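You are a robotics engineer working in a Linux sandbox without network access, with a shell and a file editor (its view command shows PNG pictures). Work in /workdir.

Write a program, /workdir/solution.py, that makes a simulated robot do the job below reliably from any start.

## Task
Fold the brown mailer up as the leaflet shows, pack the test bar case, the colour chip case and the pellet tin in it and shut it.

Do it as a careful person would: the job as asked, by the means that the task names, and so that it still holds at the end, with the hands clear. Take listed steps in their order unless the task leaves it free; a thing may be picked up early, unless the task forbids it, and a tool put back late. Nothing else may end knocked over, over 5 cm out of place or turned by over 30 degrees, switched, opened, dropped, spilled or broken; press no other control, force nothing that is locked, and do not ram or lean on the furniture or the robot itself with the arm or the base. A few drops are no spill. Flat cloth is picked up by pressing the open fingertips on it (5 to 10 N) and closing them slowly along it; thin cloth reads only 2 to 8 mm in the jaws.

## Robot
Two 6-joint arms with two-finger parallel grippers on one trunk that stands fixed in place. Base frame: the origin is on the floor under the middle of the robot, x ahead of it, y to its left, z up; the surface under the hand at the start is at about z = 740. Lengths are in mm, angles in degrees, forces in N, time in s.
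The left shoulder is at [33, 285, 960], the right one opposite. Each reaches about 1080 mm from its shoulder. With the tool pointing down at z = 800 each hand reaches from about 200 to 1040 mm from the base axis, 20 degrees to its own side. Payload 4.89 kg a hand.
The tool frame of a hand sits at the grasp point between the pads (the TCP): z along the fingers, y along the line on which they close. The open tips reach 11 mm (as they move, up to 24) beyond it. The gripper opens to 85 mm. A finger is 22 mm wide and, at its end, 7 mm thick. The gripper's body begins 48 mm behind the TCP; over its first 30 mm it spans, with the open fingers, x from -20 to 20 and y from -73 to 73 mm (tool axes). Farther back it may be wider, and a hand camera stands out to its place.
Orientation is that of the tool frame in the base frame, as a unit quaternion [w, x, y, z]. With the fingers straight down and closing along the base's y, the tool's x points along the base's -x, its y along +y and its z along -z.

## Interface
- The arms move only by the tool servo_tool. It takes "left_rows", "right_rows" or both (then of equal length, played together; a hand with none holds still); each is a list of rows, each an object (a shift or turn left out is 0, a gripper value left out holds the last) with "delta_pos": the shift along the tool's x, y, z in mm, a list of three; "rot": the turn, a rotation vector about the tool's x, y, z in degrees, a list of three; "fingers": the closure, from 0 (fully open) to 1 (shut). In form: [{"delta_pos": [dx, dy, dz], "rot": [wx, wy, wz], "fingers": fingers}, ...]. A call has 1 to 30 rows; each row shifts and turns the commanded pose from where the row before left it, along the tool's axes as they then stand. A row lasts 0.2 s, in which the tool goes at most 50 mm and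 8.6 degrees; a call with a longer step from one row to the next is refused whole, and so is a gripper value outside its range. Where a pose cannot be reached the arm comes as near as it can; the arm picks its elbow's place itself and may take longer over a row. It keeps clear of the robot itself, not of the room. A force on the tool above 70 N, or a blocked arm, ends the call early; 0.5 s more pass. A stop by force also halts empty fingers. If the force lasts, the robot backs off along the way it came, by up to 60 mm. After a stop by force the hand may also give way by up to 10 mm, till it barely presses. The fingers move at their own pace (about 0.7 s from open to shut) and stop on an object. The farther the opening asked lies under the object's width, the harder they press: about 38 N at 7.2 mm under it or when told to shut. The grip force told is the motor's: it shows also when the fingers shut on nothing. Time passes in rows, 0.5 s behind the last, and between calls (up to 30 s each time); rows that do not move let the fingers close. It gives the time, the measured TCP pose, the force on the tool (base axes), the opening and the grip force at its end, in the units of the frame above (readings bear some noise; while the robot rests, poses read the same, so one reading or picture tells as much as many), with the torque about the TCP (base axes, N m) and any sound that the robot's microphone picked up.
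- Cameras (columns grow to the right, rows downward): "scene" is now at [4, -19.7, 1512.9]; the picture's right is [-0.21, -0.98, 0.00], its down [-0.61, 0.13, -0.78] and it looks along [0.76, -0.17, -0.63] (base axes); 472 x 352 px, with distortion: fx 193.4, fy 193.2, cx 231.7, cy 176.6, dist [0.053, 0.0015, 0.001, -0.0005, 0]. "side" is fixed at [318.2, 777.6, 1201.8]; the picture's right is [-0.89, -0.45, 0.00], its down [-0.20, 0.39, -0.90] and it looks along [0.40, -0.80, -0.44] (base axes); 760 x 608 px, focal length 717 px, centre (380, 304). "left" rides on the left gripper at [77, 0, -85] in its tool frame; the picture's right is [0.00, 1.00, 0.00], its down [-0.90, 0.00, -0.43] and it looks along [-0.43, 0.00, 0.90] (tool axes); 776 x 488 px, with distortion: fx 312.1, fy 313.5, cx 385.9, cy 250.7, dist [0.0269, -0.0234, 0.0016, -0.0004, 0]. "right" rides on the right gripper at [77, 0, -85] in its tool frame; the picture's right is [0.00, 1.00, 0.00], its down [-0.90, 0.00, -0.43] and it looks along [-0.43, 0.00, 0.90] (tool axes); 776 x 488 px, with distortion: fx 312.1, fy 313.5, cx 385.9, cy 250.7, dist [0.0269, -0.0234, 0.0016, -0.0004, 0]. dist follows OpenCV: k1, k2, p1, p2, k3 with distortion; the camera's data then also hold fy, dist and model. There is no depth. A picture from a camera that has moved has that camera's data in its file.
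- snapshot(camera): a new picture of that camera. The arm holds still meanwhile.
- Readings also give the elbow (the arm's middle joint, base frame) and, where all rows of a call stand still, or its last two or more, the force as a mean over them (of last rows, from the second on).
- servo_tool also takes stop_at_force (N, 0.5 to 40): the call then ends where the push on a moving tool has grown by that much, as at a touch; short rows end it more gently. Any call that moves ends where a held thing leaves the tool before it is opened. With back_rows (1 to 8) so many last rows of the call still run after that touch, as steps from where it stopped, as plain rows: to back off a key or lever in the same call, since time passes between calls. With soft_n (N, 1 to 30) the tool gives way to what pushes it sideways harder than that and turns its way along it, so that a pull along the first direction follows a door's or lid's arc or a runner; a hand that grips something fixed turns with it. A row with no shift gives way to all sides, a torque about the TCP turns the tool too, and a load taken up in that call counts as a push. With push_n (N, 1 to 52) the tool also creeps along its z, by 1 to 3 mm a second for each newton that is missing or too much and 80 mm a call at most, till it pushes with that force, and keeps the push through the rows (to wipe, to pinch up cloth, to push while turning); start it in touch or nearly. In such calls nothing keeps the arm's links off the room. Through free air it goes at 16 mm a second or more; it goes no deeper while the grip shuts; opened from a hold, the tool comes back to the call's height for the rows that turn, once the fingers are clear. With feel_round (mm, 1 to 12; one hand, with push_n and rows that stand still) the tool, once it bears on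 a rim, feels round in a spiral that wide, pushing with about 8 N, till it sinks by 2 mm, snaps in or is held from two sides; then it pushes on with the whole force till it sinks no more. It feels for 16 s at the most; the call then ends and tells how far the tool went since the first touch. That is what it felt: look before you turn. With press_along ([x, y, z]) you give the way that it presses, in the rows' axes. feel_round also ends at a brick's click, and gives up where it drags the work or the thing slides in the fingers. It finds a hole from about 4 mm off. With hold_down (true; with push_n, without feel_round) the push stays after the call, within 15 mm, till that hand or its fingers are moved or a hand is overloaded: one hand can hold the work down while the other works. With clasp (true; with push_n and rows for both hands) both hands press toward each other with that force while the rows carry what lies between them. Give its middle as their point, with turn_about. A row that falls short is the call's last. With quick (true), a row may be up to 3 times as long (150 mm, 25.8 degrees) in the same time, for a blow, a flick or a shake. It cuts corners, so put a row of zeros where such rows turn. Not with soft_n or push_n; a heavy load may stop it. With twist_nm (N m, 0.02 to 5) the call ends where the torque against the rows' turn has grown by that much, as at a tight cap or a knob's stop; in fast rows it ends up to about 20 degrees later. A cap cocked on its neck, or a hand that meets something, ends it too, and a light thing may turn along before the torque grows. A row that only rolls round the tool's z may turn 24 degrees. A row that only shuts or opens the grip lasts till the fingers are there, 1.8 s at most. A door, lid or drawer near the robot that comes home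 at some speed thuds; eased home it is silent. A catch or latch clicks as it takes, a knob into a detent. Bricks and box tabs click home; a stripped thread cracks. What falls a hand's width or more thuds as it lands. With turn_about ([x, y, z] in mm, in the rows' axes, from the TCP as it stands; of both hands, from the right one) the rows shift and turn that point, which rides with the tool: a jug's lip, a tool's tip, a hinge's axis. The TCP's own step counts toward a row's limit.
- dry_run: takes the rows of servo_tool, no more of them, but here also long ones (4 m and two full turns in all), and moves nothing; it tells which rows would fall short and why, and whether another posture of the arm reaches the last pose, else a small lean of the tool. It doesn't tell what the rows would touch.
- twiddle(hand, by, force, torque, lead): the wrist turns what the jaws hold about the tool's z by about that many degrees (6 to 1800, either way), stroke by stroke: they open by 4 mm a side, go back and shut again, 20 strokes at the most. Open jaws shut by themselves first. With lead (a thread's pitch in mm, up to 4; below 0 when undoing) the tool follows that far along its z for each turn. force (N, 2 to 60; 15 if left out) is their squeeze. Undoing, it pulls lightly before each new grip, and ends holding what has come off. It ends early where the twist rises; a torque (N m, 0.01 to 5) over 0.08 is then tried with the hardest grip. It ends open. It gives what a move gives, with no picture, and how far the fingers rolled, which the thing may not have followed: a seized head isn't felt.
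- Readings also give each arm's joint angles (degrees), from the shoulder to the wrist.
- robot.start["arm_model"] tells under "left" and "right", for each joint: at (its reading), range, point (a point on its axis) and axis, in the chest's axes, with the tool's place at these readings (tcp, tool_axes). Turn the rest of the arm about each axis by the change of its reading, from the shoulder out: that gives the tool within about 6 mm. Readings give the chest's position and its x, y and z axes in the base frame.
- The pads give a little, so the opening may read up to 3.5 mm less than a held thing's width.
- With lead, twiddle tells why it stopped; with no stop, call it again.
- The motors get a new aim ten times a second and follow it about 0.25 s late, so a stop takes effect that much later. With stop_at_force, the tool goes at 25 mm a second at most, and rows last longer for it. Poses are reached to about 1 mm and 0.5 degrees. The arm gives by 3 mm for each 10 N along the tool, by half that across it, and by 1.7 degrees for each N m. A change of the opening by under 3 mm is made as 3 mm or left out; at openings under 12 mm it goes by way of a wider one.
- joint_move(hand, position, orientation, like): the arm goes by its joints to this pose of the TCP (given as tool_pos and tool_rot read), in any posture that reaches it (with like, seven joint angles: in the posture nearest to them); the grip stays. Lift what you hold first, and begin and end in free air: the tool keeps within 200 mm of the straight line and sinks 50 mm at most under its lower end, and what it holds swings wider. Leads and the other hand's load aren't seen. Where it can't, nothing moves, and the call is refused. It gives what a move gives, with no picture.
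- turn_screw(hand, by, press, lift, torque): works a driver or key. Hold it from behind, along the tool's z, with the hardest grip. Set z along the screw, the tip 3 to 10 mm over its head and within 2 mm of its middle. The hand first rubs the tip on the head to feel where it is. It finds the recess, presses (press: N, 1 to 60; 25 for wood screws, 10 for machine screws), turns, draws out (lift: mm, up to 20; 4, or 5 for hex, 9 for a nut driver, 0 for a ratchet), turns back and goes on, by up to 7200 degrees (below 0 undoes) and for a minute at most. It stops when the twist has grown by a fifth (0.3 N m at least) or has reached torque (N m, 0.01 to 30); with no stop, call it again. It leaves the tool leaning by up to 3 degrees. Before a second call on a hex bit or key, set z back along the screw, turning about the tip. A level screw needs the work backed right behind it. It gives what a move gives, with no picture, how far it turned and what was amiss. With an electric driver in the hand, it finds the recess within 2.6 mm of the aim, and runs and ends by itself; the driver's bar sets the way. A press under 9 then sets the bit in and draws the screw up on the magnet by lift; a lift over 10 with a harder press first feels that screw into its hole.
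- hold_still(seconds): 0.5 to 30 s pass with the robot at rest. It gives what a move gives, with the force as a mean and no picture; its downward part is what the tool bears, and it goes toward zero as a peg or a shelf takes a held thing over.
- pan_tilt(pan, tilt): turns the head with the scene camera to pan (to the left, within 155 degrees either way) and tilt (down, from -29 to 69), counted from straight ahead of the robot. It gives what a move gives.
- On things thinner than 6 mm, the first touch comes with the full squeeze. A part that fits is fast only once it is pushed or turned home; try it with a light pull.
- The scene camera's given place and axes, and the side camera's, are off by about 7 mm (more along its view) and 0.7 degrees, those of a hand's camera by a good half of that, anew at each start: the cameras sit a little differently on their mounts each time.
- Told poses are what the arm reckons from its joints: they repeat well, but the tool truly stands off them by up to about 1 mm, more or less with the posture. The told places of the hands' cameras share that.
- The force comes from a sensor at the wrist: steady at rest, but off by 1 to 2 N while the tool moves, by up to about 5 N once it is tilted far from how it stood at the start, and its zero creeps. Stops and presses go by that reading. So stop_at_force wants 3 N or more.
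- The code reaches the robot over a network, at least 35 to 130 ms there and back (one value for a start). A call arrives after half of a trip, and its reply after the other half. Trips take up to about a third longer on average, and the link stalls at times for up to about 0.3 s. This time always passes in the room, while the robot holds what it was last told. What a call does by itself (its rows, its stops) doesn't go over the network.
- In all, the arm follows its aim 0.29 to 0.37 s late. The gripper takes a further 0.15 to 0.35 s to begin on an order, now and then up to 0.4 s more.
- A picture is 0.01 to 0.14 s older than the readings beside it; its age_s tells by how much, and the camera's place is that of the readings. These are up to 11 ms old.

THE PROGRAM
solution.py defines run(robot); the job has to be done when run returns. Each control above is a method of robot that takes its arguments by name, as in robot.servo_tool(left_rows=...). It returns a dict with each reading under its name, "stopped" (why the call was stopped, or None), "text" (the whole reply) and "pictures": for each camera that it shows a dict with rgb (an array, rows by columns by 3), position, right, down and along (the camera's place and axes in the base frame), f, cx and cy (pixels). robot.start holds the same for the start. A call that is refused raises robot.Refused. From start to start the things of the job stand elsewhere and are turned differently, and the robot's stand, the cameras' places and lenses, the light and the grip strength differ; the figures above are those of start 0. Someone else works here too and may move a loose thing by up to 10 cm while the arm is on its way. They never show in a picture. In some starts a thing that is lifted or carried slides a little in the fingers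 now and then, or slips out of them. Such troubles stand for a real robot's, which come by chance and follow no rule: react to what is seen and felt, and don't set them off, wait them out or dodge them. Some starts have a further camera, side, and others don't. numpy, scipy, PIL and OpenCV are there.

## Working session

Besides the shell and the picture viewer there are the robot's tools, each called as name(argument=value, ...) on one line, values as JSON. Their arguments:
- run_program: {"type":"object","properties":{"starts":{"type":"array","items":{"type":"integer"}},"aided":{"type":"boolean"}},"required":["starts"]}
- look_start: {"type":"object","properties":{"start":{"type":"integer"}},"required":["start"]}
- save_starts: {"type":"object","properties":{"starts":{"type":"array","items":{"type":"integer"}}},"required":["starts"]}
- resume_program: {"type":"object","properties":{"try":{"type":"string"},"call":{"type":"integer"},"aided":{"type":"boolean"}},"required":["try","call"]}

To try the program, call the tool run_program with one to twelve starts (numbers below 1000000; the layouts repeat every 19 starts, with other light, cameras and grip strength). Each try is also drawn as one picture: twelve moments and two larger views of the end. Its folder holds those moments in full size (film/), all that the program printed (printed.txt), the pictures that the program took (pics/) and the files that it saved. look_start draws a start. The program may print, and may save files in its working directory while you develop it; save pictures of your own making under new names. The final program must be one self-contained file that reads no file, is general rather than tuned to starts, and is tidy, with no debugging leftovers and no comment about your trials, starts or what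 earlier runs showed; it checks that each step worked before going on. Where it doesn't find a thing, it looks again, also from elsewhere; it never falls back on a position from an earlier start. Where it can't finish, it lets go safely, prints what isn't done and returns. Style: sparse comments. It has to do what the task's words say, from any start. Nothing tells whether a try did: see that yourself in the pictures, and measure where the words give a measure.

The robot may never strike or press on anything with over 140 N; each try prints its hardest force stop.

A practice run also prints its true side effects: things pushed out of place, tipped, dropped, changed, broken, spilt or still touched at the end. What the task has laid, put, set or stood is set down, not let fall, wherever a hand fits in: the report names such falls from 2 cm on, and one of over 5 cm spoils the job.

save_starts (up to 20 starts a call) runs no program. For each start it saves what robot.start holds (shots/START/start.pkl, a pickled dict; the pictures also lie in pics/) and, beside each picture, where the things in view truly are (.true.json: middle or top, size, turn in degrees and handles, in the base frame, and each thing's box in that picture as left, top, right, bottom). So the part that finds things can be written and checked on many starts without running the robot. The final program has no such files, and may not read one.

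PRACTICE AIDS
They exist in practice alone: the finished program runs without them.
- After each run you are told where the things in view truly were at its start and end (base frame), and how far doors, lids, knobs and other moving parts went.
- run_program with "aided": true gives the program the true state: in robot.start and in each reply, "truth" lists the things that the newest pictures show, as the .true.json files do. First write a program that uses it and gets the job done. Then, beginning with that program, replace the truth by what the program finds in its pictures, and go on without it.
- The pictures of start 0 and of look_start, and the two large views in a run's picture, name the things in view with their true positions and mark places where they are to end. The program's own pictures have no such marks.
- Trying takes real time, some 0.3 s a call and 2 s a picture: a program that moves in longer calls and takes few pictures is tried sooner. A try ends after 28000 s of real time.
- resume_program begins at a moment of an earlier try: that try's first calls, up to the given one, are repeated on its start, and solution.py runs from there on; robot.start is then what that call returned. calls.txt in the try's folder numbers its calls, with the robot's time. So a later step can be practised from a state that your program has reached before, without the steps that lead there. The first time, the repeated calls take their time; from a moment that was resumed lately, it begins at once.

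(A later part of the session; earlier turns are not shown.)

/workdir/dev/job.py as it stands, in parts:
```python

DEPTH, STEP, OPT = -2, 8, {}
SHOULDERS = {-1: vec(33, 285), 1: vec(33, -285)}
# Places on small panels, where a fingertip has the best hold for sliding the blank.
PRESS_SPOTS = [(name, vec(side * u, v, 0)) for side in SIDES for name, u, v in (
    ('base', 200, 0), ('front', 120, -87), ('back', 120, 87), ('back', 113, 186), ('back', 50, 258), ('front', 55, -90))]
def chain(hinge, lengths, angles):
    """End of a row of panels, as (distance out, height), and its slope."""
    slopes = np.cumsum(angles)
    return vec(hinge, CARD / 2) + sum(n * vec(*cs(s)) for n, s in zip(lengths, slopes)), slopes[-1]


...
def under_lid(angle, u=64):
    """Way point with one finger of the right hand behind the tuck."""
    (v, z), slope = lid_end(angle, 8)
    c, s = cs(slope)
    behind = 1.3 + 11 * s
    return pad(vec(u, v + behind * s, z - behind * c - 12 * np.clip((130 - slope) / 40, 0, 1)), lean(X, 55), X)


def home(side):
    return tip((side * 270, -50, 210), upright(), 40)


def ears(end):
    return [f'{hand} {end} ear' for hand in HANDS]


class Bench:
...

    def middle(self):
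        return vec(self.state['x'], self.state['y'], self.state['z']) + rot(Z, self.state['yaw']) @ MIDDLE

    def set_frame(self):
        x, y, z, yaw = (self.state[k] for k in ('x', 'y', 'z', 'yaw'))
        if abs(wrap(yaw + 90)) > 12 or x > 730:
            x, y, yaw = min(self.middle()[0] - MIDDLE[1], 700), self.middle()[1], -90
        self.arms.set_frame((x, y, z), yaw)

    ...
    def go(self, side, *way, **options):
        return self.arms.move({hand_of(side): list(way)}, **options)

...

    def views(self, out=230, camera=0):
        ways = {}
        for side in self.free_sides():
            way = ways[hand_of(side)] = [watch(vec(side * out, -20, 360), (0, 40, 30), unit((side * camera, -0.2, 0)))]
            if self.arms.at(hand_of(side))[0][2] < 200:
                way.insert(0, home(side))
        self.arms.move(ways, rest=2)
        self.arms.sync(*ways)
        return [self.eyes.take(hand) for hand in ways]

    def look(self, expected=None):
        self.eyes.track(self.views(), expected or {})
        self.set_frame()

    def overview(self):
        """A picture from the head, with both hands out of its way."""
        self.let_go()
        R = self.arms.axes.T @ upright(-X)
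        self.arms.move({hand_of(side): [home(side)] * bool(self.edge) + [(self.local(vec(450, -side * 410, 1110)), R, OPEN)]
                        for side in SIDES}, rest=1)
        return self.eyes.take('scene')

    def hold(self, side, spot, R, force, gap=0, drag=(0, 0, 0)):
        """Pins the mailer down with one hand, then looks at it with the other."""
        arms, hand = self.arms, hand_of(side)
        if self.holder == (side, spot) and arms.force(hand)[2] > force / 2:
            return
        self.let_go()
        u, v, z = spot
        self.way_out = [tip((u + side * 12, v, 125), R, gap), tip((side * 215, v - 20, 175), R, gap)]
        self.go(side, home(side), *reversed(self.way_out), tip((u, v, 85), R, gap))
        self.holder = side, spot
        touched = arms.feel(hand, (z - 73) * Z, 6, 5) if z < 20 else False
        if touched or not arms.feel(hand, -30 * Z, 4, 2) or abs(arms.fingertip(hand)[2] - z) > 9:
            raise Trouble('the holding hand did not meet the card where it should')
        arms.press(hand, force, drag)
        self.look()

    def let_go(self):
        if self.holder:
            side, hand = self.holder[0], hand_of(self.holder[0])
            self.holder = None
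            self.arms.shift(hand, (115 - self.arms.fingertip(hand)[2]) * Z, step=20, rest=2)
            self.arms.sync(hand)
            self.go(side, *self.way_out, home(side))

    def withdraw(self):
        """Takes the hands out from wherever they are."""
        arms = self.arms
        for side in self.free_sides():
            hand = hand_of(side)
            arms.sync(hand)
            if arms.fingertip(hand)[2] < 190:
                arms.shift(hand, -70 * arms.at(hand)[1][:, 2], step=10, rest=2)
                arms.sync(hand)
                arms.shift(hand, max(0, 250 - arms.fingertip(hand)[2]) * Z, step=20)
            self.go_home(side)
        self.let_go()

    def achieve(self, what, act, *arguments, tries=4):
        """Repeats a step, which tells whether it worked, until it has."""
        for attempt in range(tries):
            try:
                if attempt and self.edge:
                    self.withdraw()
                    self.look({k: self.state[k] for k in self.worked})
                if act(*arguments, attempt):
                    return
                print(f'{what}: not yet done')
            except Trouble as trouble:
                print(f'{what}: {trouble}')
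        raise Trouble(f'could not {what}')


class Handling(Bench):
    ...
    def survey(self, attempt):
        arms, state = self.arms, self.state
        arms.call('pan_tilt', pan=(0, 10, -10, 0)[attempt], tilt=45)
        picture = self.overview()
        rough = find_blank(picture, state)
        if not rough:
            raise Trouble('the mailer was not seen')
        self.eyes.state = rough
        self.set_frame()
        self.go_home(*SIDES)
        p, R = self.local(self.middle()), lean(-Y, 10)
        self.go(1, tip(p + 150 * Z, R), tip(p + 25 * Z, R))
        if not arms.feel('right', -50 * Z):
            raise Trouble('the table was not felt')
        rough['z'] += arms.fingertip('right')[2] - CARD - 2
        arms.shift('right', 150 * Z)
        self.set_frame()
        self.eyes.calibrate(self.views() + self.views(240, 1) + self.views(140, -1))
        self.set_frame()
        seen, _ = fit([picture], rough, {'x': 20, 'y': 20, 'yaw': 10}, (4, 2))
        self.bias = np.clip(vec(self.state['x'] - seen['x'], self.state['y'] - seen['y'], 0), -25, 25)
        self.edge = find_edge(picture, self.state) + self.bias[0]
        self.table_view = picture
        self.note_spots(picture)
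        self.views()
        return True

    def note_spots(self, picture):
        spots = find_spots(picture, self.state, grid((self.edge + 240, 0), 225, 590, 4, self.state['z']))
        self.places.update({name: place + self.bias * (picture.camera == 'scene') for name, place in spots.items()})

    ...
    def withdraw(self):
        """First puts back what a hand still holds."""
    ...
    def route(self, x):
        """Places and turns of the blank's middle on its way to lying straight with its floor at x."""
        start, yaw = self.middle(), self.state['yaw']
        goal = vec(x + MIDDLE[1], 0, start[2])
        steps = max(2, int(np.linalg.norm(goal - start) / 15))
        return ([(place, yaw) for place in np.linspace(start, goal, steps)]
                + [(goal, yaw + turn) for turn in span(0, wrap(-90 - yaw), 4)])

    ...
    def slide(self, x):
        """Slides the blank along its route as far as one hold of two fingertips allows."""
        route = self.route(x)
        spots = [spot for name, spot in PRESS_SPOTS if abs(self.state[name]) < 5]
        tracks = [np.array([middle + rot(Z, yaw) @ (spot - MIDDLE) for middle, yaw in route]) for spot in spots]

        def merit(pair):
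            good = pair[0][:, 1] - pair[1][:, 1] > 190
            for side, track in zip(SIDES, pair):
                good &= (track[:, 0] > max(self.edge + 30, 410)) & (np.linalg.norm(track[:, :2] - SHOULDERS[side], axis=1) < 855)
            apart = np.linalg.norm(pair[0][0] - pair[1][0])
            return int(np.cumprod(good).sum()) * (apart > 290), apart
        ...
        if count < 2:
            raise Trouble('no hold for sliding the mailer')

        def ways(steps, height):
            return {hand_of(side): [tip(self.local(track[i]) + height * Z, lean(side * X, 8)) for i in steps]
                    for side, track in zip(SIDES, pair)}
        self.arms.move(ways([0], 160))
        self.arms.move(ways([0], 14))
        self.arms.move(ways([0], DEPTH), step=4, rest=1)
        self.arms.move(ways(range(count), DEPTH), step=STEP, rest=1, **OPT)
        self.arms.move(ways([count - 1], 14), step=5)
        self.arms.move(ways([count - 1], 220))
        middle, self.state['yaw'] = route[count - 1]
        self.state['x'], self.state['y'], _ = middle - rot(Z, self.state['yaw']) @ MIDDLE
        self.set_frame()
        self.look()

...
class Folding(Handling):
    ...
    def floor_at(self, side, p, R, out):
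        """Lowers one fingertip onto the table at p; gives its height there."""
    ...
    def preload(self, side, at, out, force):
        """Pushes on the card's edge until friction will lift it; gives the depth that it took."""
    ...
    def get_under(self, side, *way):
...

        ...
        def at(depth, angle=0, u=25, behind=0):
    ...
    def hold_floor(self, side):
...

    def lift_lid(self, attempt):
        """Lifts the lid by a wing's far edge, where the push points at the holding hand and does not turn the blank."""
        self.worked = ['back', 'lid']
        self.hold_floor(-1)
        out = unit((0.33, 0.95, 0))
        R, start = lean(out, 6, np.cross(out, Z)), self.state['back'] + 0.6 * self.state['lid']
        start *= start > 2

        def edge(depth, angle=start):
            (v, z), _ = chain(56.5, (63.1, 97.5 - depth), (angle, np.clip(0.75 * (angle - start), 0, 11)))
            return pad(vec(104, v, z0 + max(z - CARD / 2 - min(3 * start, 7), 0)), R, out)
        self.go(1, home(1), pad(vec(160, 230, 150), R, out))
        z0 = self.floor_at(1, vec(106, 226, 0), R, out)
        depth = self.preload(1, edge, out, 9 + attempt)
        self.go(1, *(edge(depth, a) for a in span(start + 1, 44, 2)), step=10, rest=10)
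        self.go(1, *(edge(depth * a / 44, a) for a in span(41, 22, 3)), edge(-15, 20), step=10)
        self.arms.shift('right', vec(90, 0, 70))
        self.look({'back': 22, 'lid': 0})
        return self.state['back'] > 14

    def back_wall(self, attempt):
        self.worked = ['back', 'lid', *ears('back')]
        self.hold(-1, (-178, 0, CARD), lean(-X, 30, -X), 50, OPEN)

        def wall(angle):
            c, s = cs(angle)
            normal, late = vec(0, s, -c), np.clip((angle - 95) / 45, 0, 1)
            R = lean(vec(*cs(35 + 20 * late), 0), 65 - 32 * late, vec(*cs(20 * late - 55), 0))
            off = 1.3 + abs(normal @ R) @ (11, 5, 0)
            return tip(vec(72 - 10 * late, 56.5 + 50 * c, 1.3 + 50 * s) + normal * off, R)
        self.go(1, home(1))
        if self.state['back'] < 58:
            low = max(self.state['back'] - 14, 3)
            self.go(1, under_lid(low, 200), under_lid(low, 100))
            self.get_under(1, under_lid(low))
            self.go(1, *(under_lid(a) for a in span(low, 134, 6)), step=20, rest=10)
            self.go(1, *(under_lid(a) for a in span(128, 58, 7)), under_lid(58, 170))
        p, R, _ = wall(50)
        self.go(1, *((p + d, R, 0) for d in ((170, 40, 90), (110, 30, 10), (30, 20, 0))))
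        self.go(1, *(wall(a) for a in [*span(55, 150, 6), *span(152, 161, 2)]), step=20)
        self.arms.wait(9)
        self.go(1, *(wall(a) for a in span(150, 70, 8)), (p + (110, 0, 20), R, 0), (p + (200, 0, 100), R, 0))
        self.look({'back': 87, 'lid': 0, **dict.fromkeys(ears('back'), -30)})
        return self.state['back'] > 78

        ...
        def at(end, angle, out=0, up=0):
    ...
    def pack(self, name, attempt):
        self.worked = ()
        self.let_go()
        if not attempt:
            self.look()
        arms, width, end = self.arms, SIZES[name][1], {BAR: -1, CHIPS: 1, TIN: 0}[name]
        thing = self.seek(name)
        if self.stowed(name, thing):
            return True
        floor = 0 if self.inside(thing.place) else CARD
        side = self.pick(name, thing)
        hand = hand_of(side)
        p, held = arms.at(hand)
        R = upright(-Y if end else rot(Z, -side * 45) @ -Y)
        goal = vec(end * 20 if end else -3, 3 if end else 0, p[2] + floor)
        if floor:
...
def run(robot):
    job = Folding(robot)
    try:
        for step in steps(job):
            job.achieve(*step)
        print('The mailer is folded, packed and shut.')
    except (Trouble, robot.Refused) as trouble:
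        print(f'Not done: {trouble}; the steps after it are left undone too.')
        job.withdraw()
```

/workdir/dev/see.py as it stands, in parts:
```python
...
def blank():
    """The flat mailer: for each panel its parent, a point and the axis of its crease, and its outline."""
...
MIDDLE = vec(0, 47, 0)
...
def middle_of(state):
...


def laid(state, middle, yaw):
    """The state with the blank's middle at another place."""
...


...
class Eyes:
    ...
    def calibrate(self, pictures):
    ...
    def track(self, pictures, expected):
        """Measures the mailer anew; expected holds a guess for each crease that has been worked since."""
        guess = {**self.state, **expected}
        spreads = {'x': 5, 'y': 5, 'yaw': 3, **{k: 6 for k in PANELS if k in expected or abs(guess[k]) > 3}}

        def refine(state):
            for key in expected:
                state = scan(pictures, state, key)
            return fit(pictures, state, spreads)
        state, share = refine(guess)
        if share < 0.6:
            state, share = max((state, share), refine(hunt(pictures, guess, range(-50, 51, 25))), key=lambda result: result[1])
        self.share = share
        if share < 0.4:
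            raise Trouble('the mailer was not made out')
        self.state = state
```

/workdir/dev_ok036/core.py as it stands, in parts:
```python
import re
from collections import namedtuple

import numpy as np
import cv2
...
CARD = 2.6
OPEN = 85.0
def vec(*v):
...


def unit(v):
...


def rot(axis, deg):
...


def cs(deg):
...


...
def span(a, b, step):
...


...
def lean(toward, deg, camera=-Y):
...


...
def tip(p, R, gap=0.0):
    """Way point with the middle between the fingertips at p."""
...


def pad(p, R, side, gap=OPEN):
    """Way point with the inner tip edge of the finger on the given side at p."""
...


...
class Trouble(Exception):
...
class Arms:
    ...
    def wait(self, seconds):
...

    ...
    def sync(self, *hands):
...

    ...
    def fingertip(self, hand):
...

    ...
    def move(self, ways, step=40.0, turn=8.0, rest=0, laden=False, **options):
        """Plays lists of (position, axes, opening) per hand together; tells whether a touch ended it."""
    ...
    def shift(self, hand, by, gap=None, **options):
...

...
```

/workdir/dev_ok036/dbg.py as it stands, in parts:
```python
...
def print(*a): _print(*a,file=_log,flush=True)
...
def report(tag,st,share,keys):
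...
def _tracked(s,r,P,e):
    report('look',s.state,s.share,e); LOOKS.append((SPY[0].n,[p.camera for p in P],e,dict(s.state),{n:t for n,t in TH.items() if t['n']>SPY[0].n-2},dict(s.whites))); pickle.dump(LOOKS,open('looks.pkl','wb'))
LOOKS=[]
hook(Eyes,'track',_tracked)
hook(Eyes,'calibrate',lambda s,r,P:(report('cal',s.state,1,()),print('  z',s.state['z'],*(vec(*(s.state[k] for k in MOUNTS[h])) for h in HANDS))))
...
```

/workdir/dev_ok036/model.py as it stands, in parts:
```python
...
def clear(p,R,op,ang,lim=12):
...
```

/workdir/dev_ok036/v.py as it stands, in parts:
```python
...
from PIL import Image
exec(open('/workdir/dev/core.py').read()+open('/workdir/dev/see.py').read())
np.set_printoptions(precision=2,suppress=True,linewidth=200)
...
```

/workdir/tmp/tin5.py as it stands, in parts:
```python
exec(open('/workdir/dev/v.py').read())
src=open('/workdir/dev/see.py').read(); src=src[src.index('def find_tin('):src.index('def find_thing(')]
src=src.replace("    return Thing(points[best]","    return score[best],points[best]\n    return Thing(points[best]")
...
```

```bash
cd /workdir && python3 - <<'EOF'
s=open('dev/job.py').read()
def rep(a,b,n=1):
    global s
    assert s.count(a)==n,(a,s.count(a))
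    s=s.replace(a,b)
rep("DEPTH, STEP, OPT = -2, 8, {}\n","")
rep("""    def middle(self):
        return vec(self.state['x'], self.state['y'], self.state['z']) + rot(Z, self.state['yaw']) @ MIDDLE
""","""    def middle(self):
        return middle_of(self.state)
""")
rep("""    def look(self, expected=None):
        self.eyes.track(self.views(), expected or {})
        self.set_frame()
""","""    def look(self, expected=None):
        \"\"\"Measures the mailer, from other places too if need be; expected guesses the creases worked since.\"\"\"
        expected = expected or {crease: self.state[crease] for crease in self.worked}
        if not any(self.eyes.track(self.views(*view), expected) for view in VIEWS[:1 if self.holder else None]):
            raise Trouble('the mailer was not made out')
        self.set_frame()
""")
rep("SHOULDERS = {-1: vec(33, 285), 1: vec(33, -285)}\n","SHOULDERS = {-1: vec(33, 285), 1: vec(33, -285)}\nVIEWS = (230, 0), (240, 1), (140, -1)\n")
rep("def views(self, out=230, camera=0):","def views(self, out, camera):")
rep("self.eyes.calibrate(self.views() + self.views(240, 1) + self.views(140, -1))","self.eyes.calibrate([picture for view in VIEWS for picture in self.views(*view)])")
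rep("""        self.note_spots(picture)
        self.views()
""","""        self.note_spots(picture)
        self.views(*VIEWS[0])
""")
rep("""            if arms.fingertip(hand)[2] < 190:
                arms.shift(hand, -70 * arms.at(hand)[1][:, 2], step=10, rest=2)
                arms.sync(hand)
                arms.shift(hand, max(0, 250 - arms.fingertip(hand)[2]) * Z, step=20)
""","""            if arms.fingertip(hand)[2] < 190:
                with suppress(Trouble):
                    arms.shift(hand, -70 * arms.at(hand)[1][:, 2], step=10, rest=2)
                arms.sync(hand)
                with suppress(Trouble):
                    arms.shift(hand, max(0, 250 - arms.fingertip(hand)[2]) * Z, step=20)
""")
rep("""        for attempt in range(tries):
            try:
                if attempt and self.edge:
                    self.withdraw()
                    self.look({k: self.state[k] for k in self.worked})
""","""        self.worked = ()
        for attempt in range(tries):
            try:
                if attempt and self.edge:
                    self.withdraw()
                    self.look()
""")
rep("tries=4","tries=5")
rep("pan=(0, 10, -10, 0)[attempt]","pan=(0, 10, -10)[attempt % 3]")
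# slide
rep("""        route = self.route(x)
        spots =""","""        route = self.route(x)[:16]
        spots =""")
rep("""        self.arms.move(ways([0], DEPTH), step=4, rest=1)
        self.arms.move(ways(range(count), DEPTH), step=STEP, rest=1, **OPT)
""","""        self.arms.move(ways([0], -2), step=4, rest=1)
        self.arms.move(ways(range(count), -2), step=8, rest=1)
""")
rep("""        middle, self.state['yaw'] = route[count - 1]
        self.state['x'], self.state['y'], _ = middle - rot(Z, self.state['yaw']) @ MIDDLE
        self.set_frame()
""","""        # The fingertips creep on the card, so it follows them only in part.
        self.eyes.state = laid(self.state, *(0.25 * a + 0.75 * b for a, b in zip(route[0], route[count - 1])))
        self.set_frame()
""")
rep("""        self.look()
        for _ in range(6):""","""        if not attempt:
            self.look()
        for _ in range(12):""")
# steps: hold first, then name the creases
import re
s,n=re.subn(r"(        self\.worked = [^\n]*\n)(        self\.hold[^\n]*\n)",r"\2\1",s); print(n)
rep("""        self.worked = ()
        self.let_go()
        if not attempt:""","""        self.let_go()
        if not attempt:""")
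a=s.index("    def lift_lid"); b=s.index("        p, R, _ = wall(50)")
s=s[:a]+'''    def push_lid(self, top, back_to):
        """Gets a finger behind the tuck and swings the back wall up by it."""
        low = max(self.state['back'] - 11, 6)
        p, R, gap = under_lid(low, 170)
        self.go(1, home(1), (p + 90 * Z, R, gap), under_lid(low, 110))
        self.get_under(1, under_lid(low))
        self.go(1, *(under_lid(a) for a in span(low, top, 6)), step=20)
        self.arms.wait(3)
        self.go(1, *(under_lid(a) for a in span(top - 6, back_to, 7)), under_lid(back_to, 170))

    def lift_lid(self, attempt):
        """Starts at a wing's far edge, where the push points at the holding hand and does not turn the blank."""
        self.hold_floor(-1)
        self.worked = ['back', 'lid']
        out = unit((0.33, 0.95, 0))
        R = lean(out, 6, np.cross(out, Z))

        def edge(depth, angle=0):
            (v, z), _ = chain(56.5, (63.1, 97.5 - depth), (angle, min(0.75 * angle, 11)))
            return pad(vec(104, v, z0 + z - CARD / 2), R, out)
        if self.state['back'] < 9:
            self.go(1, home(1), pad(vec(160, 230, 150), R, out))
            z0 = self.floor_at(1, vec(106, 226, 0), R, out)
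            depth = self.preload(1, edge, out, 9 + attempt)
            self.go(1, *(edge(depth, a) for a in span(1, 44, 2)), step=10, rest=10)
            self.go(1, *(edge(depth * a / 44, a) for a in span(41, 22, 3)), edge(-15, 20), step=10)
            self.arms.shift('right', vec(90, 0, 70))
            self.look({'back': 14, 'lid': 0})
        if self.state['back'] >= 9:
            self.push_lid(78, 26)
            self.look({'back': 38, 'lid': 0})
        return self.state['back'] > 28

    def back_wall(self, attempt):
        self.hold(-1, (-178, 0, CARD), lean(-X, 30, -X), 50, OPEN)
        self.worked = ['back', 'lid', *ears('back')]

        def wall(angle):
            c, s = cs(angle)
            normal, late = vec(0, s, -c), np.clip((angle - 95) / 45, 0, 1)
            R = lean(vec(*cs(35 + 20 * late), 0), 65 - 32 * late, vec(*cs(20 * late - 55), 0))
            off = 1.3 + abs(normal @ R) @ (11, 5, 0)
            return tip(vec(72 - 10 * late, 56.5 + 50 * c, 1.3 + 50 * s) + normal * off, R)
        if self.state['back'] < 58:
            self.push_lid(134, 58)
        else:
            self.go(1, home(1))
'''+s[b:]
rep("""        job.withdraw()""","""        with suppress(Trouble, robot.Refused):
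            job.withdraw()""")
open('dev/job.py','w').write(s)

s=open('dev/core.py').read()
rep("from collections import namedtuple\n","from collections import namedtuple\nfrom contextlib import suppress\n")
open('dev/core.py','w').write(s)

s=open('dev/see.py').read()
rep('''"""Measures the mailer anew; expected holds a guess for each crease that has been worked since."""''','''"""Measures the mailer anew and tells whether that worked."""''')
rep("""        if share < 0.6:
            state, share = max""","""        if share < 0.7:
            state, share = max""")
rep("""        self.share = share
        if share < 0.4:
            raise Trouble('the mailer was not made out')
        self.state = state
""","""        if share > 0.4:
            self.state = state
        return share > 0.4
""")
open('dev/see.py','w').write(s)

s=open('dev/dbg.py').read()
rep("""    report('look',s.state,s.share,e);""","""    report('look' if r else 'LOST',s.state,max(SHARES),e); SHARES.clear();""")
rep("LOOKS=[]\n","""LOOKS=[]; SHARES=[]
_fit=fit
def fit(P,st,spreads,*a):
    r=_fit(P,st,spreads,*a)
    if not a: SHARES.append(r[1])
    return r
""")
open('dev/dbg.py','w').write(s)
EOF
grep -n "self.worked\|self.hold" dev/job.py
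```

```text
9
43:        self.holder, self.way_out = None, []
44:        self.worked, self.load = (), None
67:        return [side for side in SIDES if not self.holder or side != self.holder[0]]
85:        expected = expected or {crease: self.state[crease] for crease in self.worked}
86:        if not any(self.eyes.track(self.views(*view), expected) for view in VIEWS[:1 if self.holder else None]):
101:        if self.holder == (side, spot) and arms.force(hand)[2] > force / 2:
107:        self.holder = side, spot
115:        if self.holder:
116:            side, hand = self.holder[0], hand_of(self.holder[0])
117:            self.holder = None
139:        self.worked = ()
404:        self.hold(-1, (15, 34, CARD), lean(-X, 33, -X), 50, drag=-3 * Y)
405:        self.worked = ['front', *ears('front')]
429:        self.hold(side, (side * 35, -5, CARD), lean(side * X, 8, (side * 0.6, -1, 0)), 45)
443:        self.hold_floor(-1)
444:        self.worked = ['back', 'lid']
465:        self.hold(-1, (-178, 0, CARD), lean(-X, 30, -X), 50, OPEN)
466:        self.worked = ['back', 'lid', *ears('back')]
488:        self.hold_floor(-side)
489:        self.worked = names
510:        self.hold_floor(-side)
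511:        self.worked = names = self.side_panels(side)
538:        self.hold_floor(-side)
539:        self.worked = names = self.side_panels(side)
625:        self.hold(side, (side * 102, -15, 63), lean(side * X, 25, side * X), 40)
628:        self.hold_wall(-1)
629:        self.worked = ['tuck', 'lid']
647:        self.hold_wall(-side)
648:        self.worked = [name]
662:        self.hold_wall(-1)
663:        self.worked = ['lid', 'tuck']
```

```bash
cd /workdir && ./B
```

```text
(no output)
```

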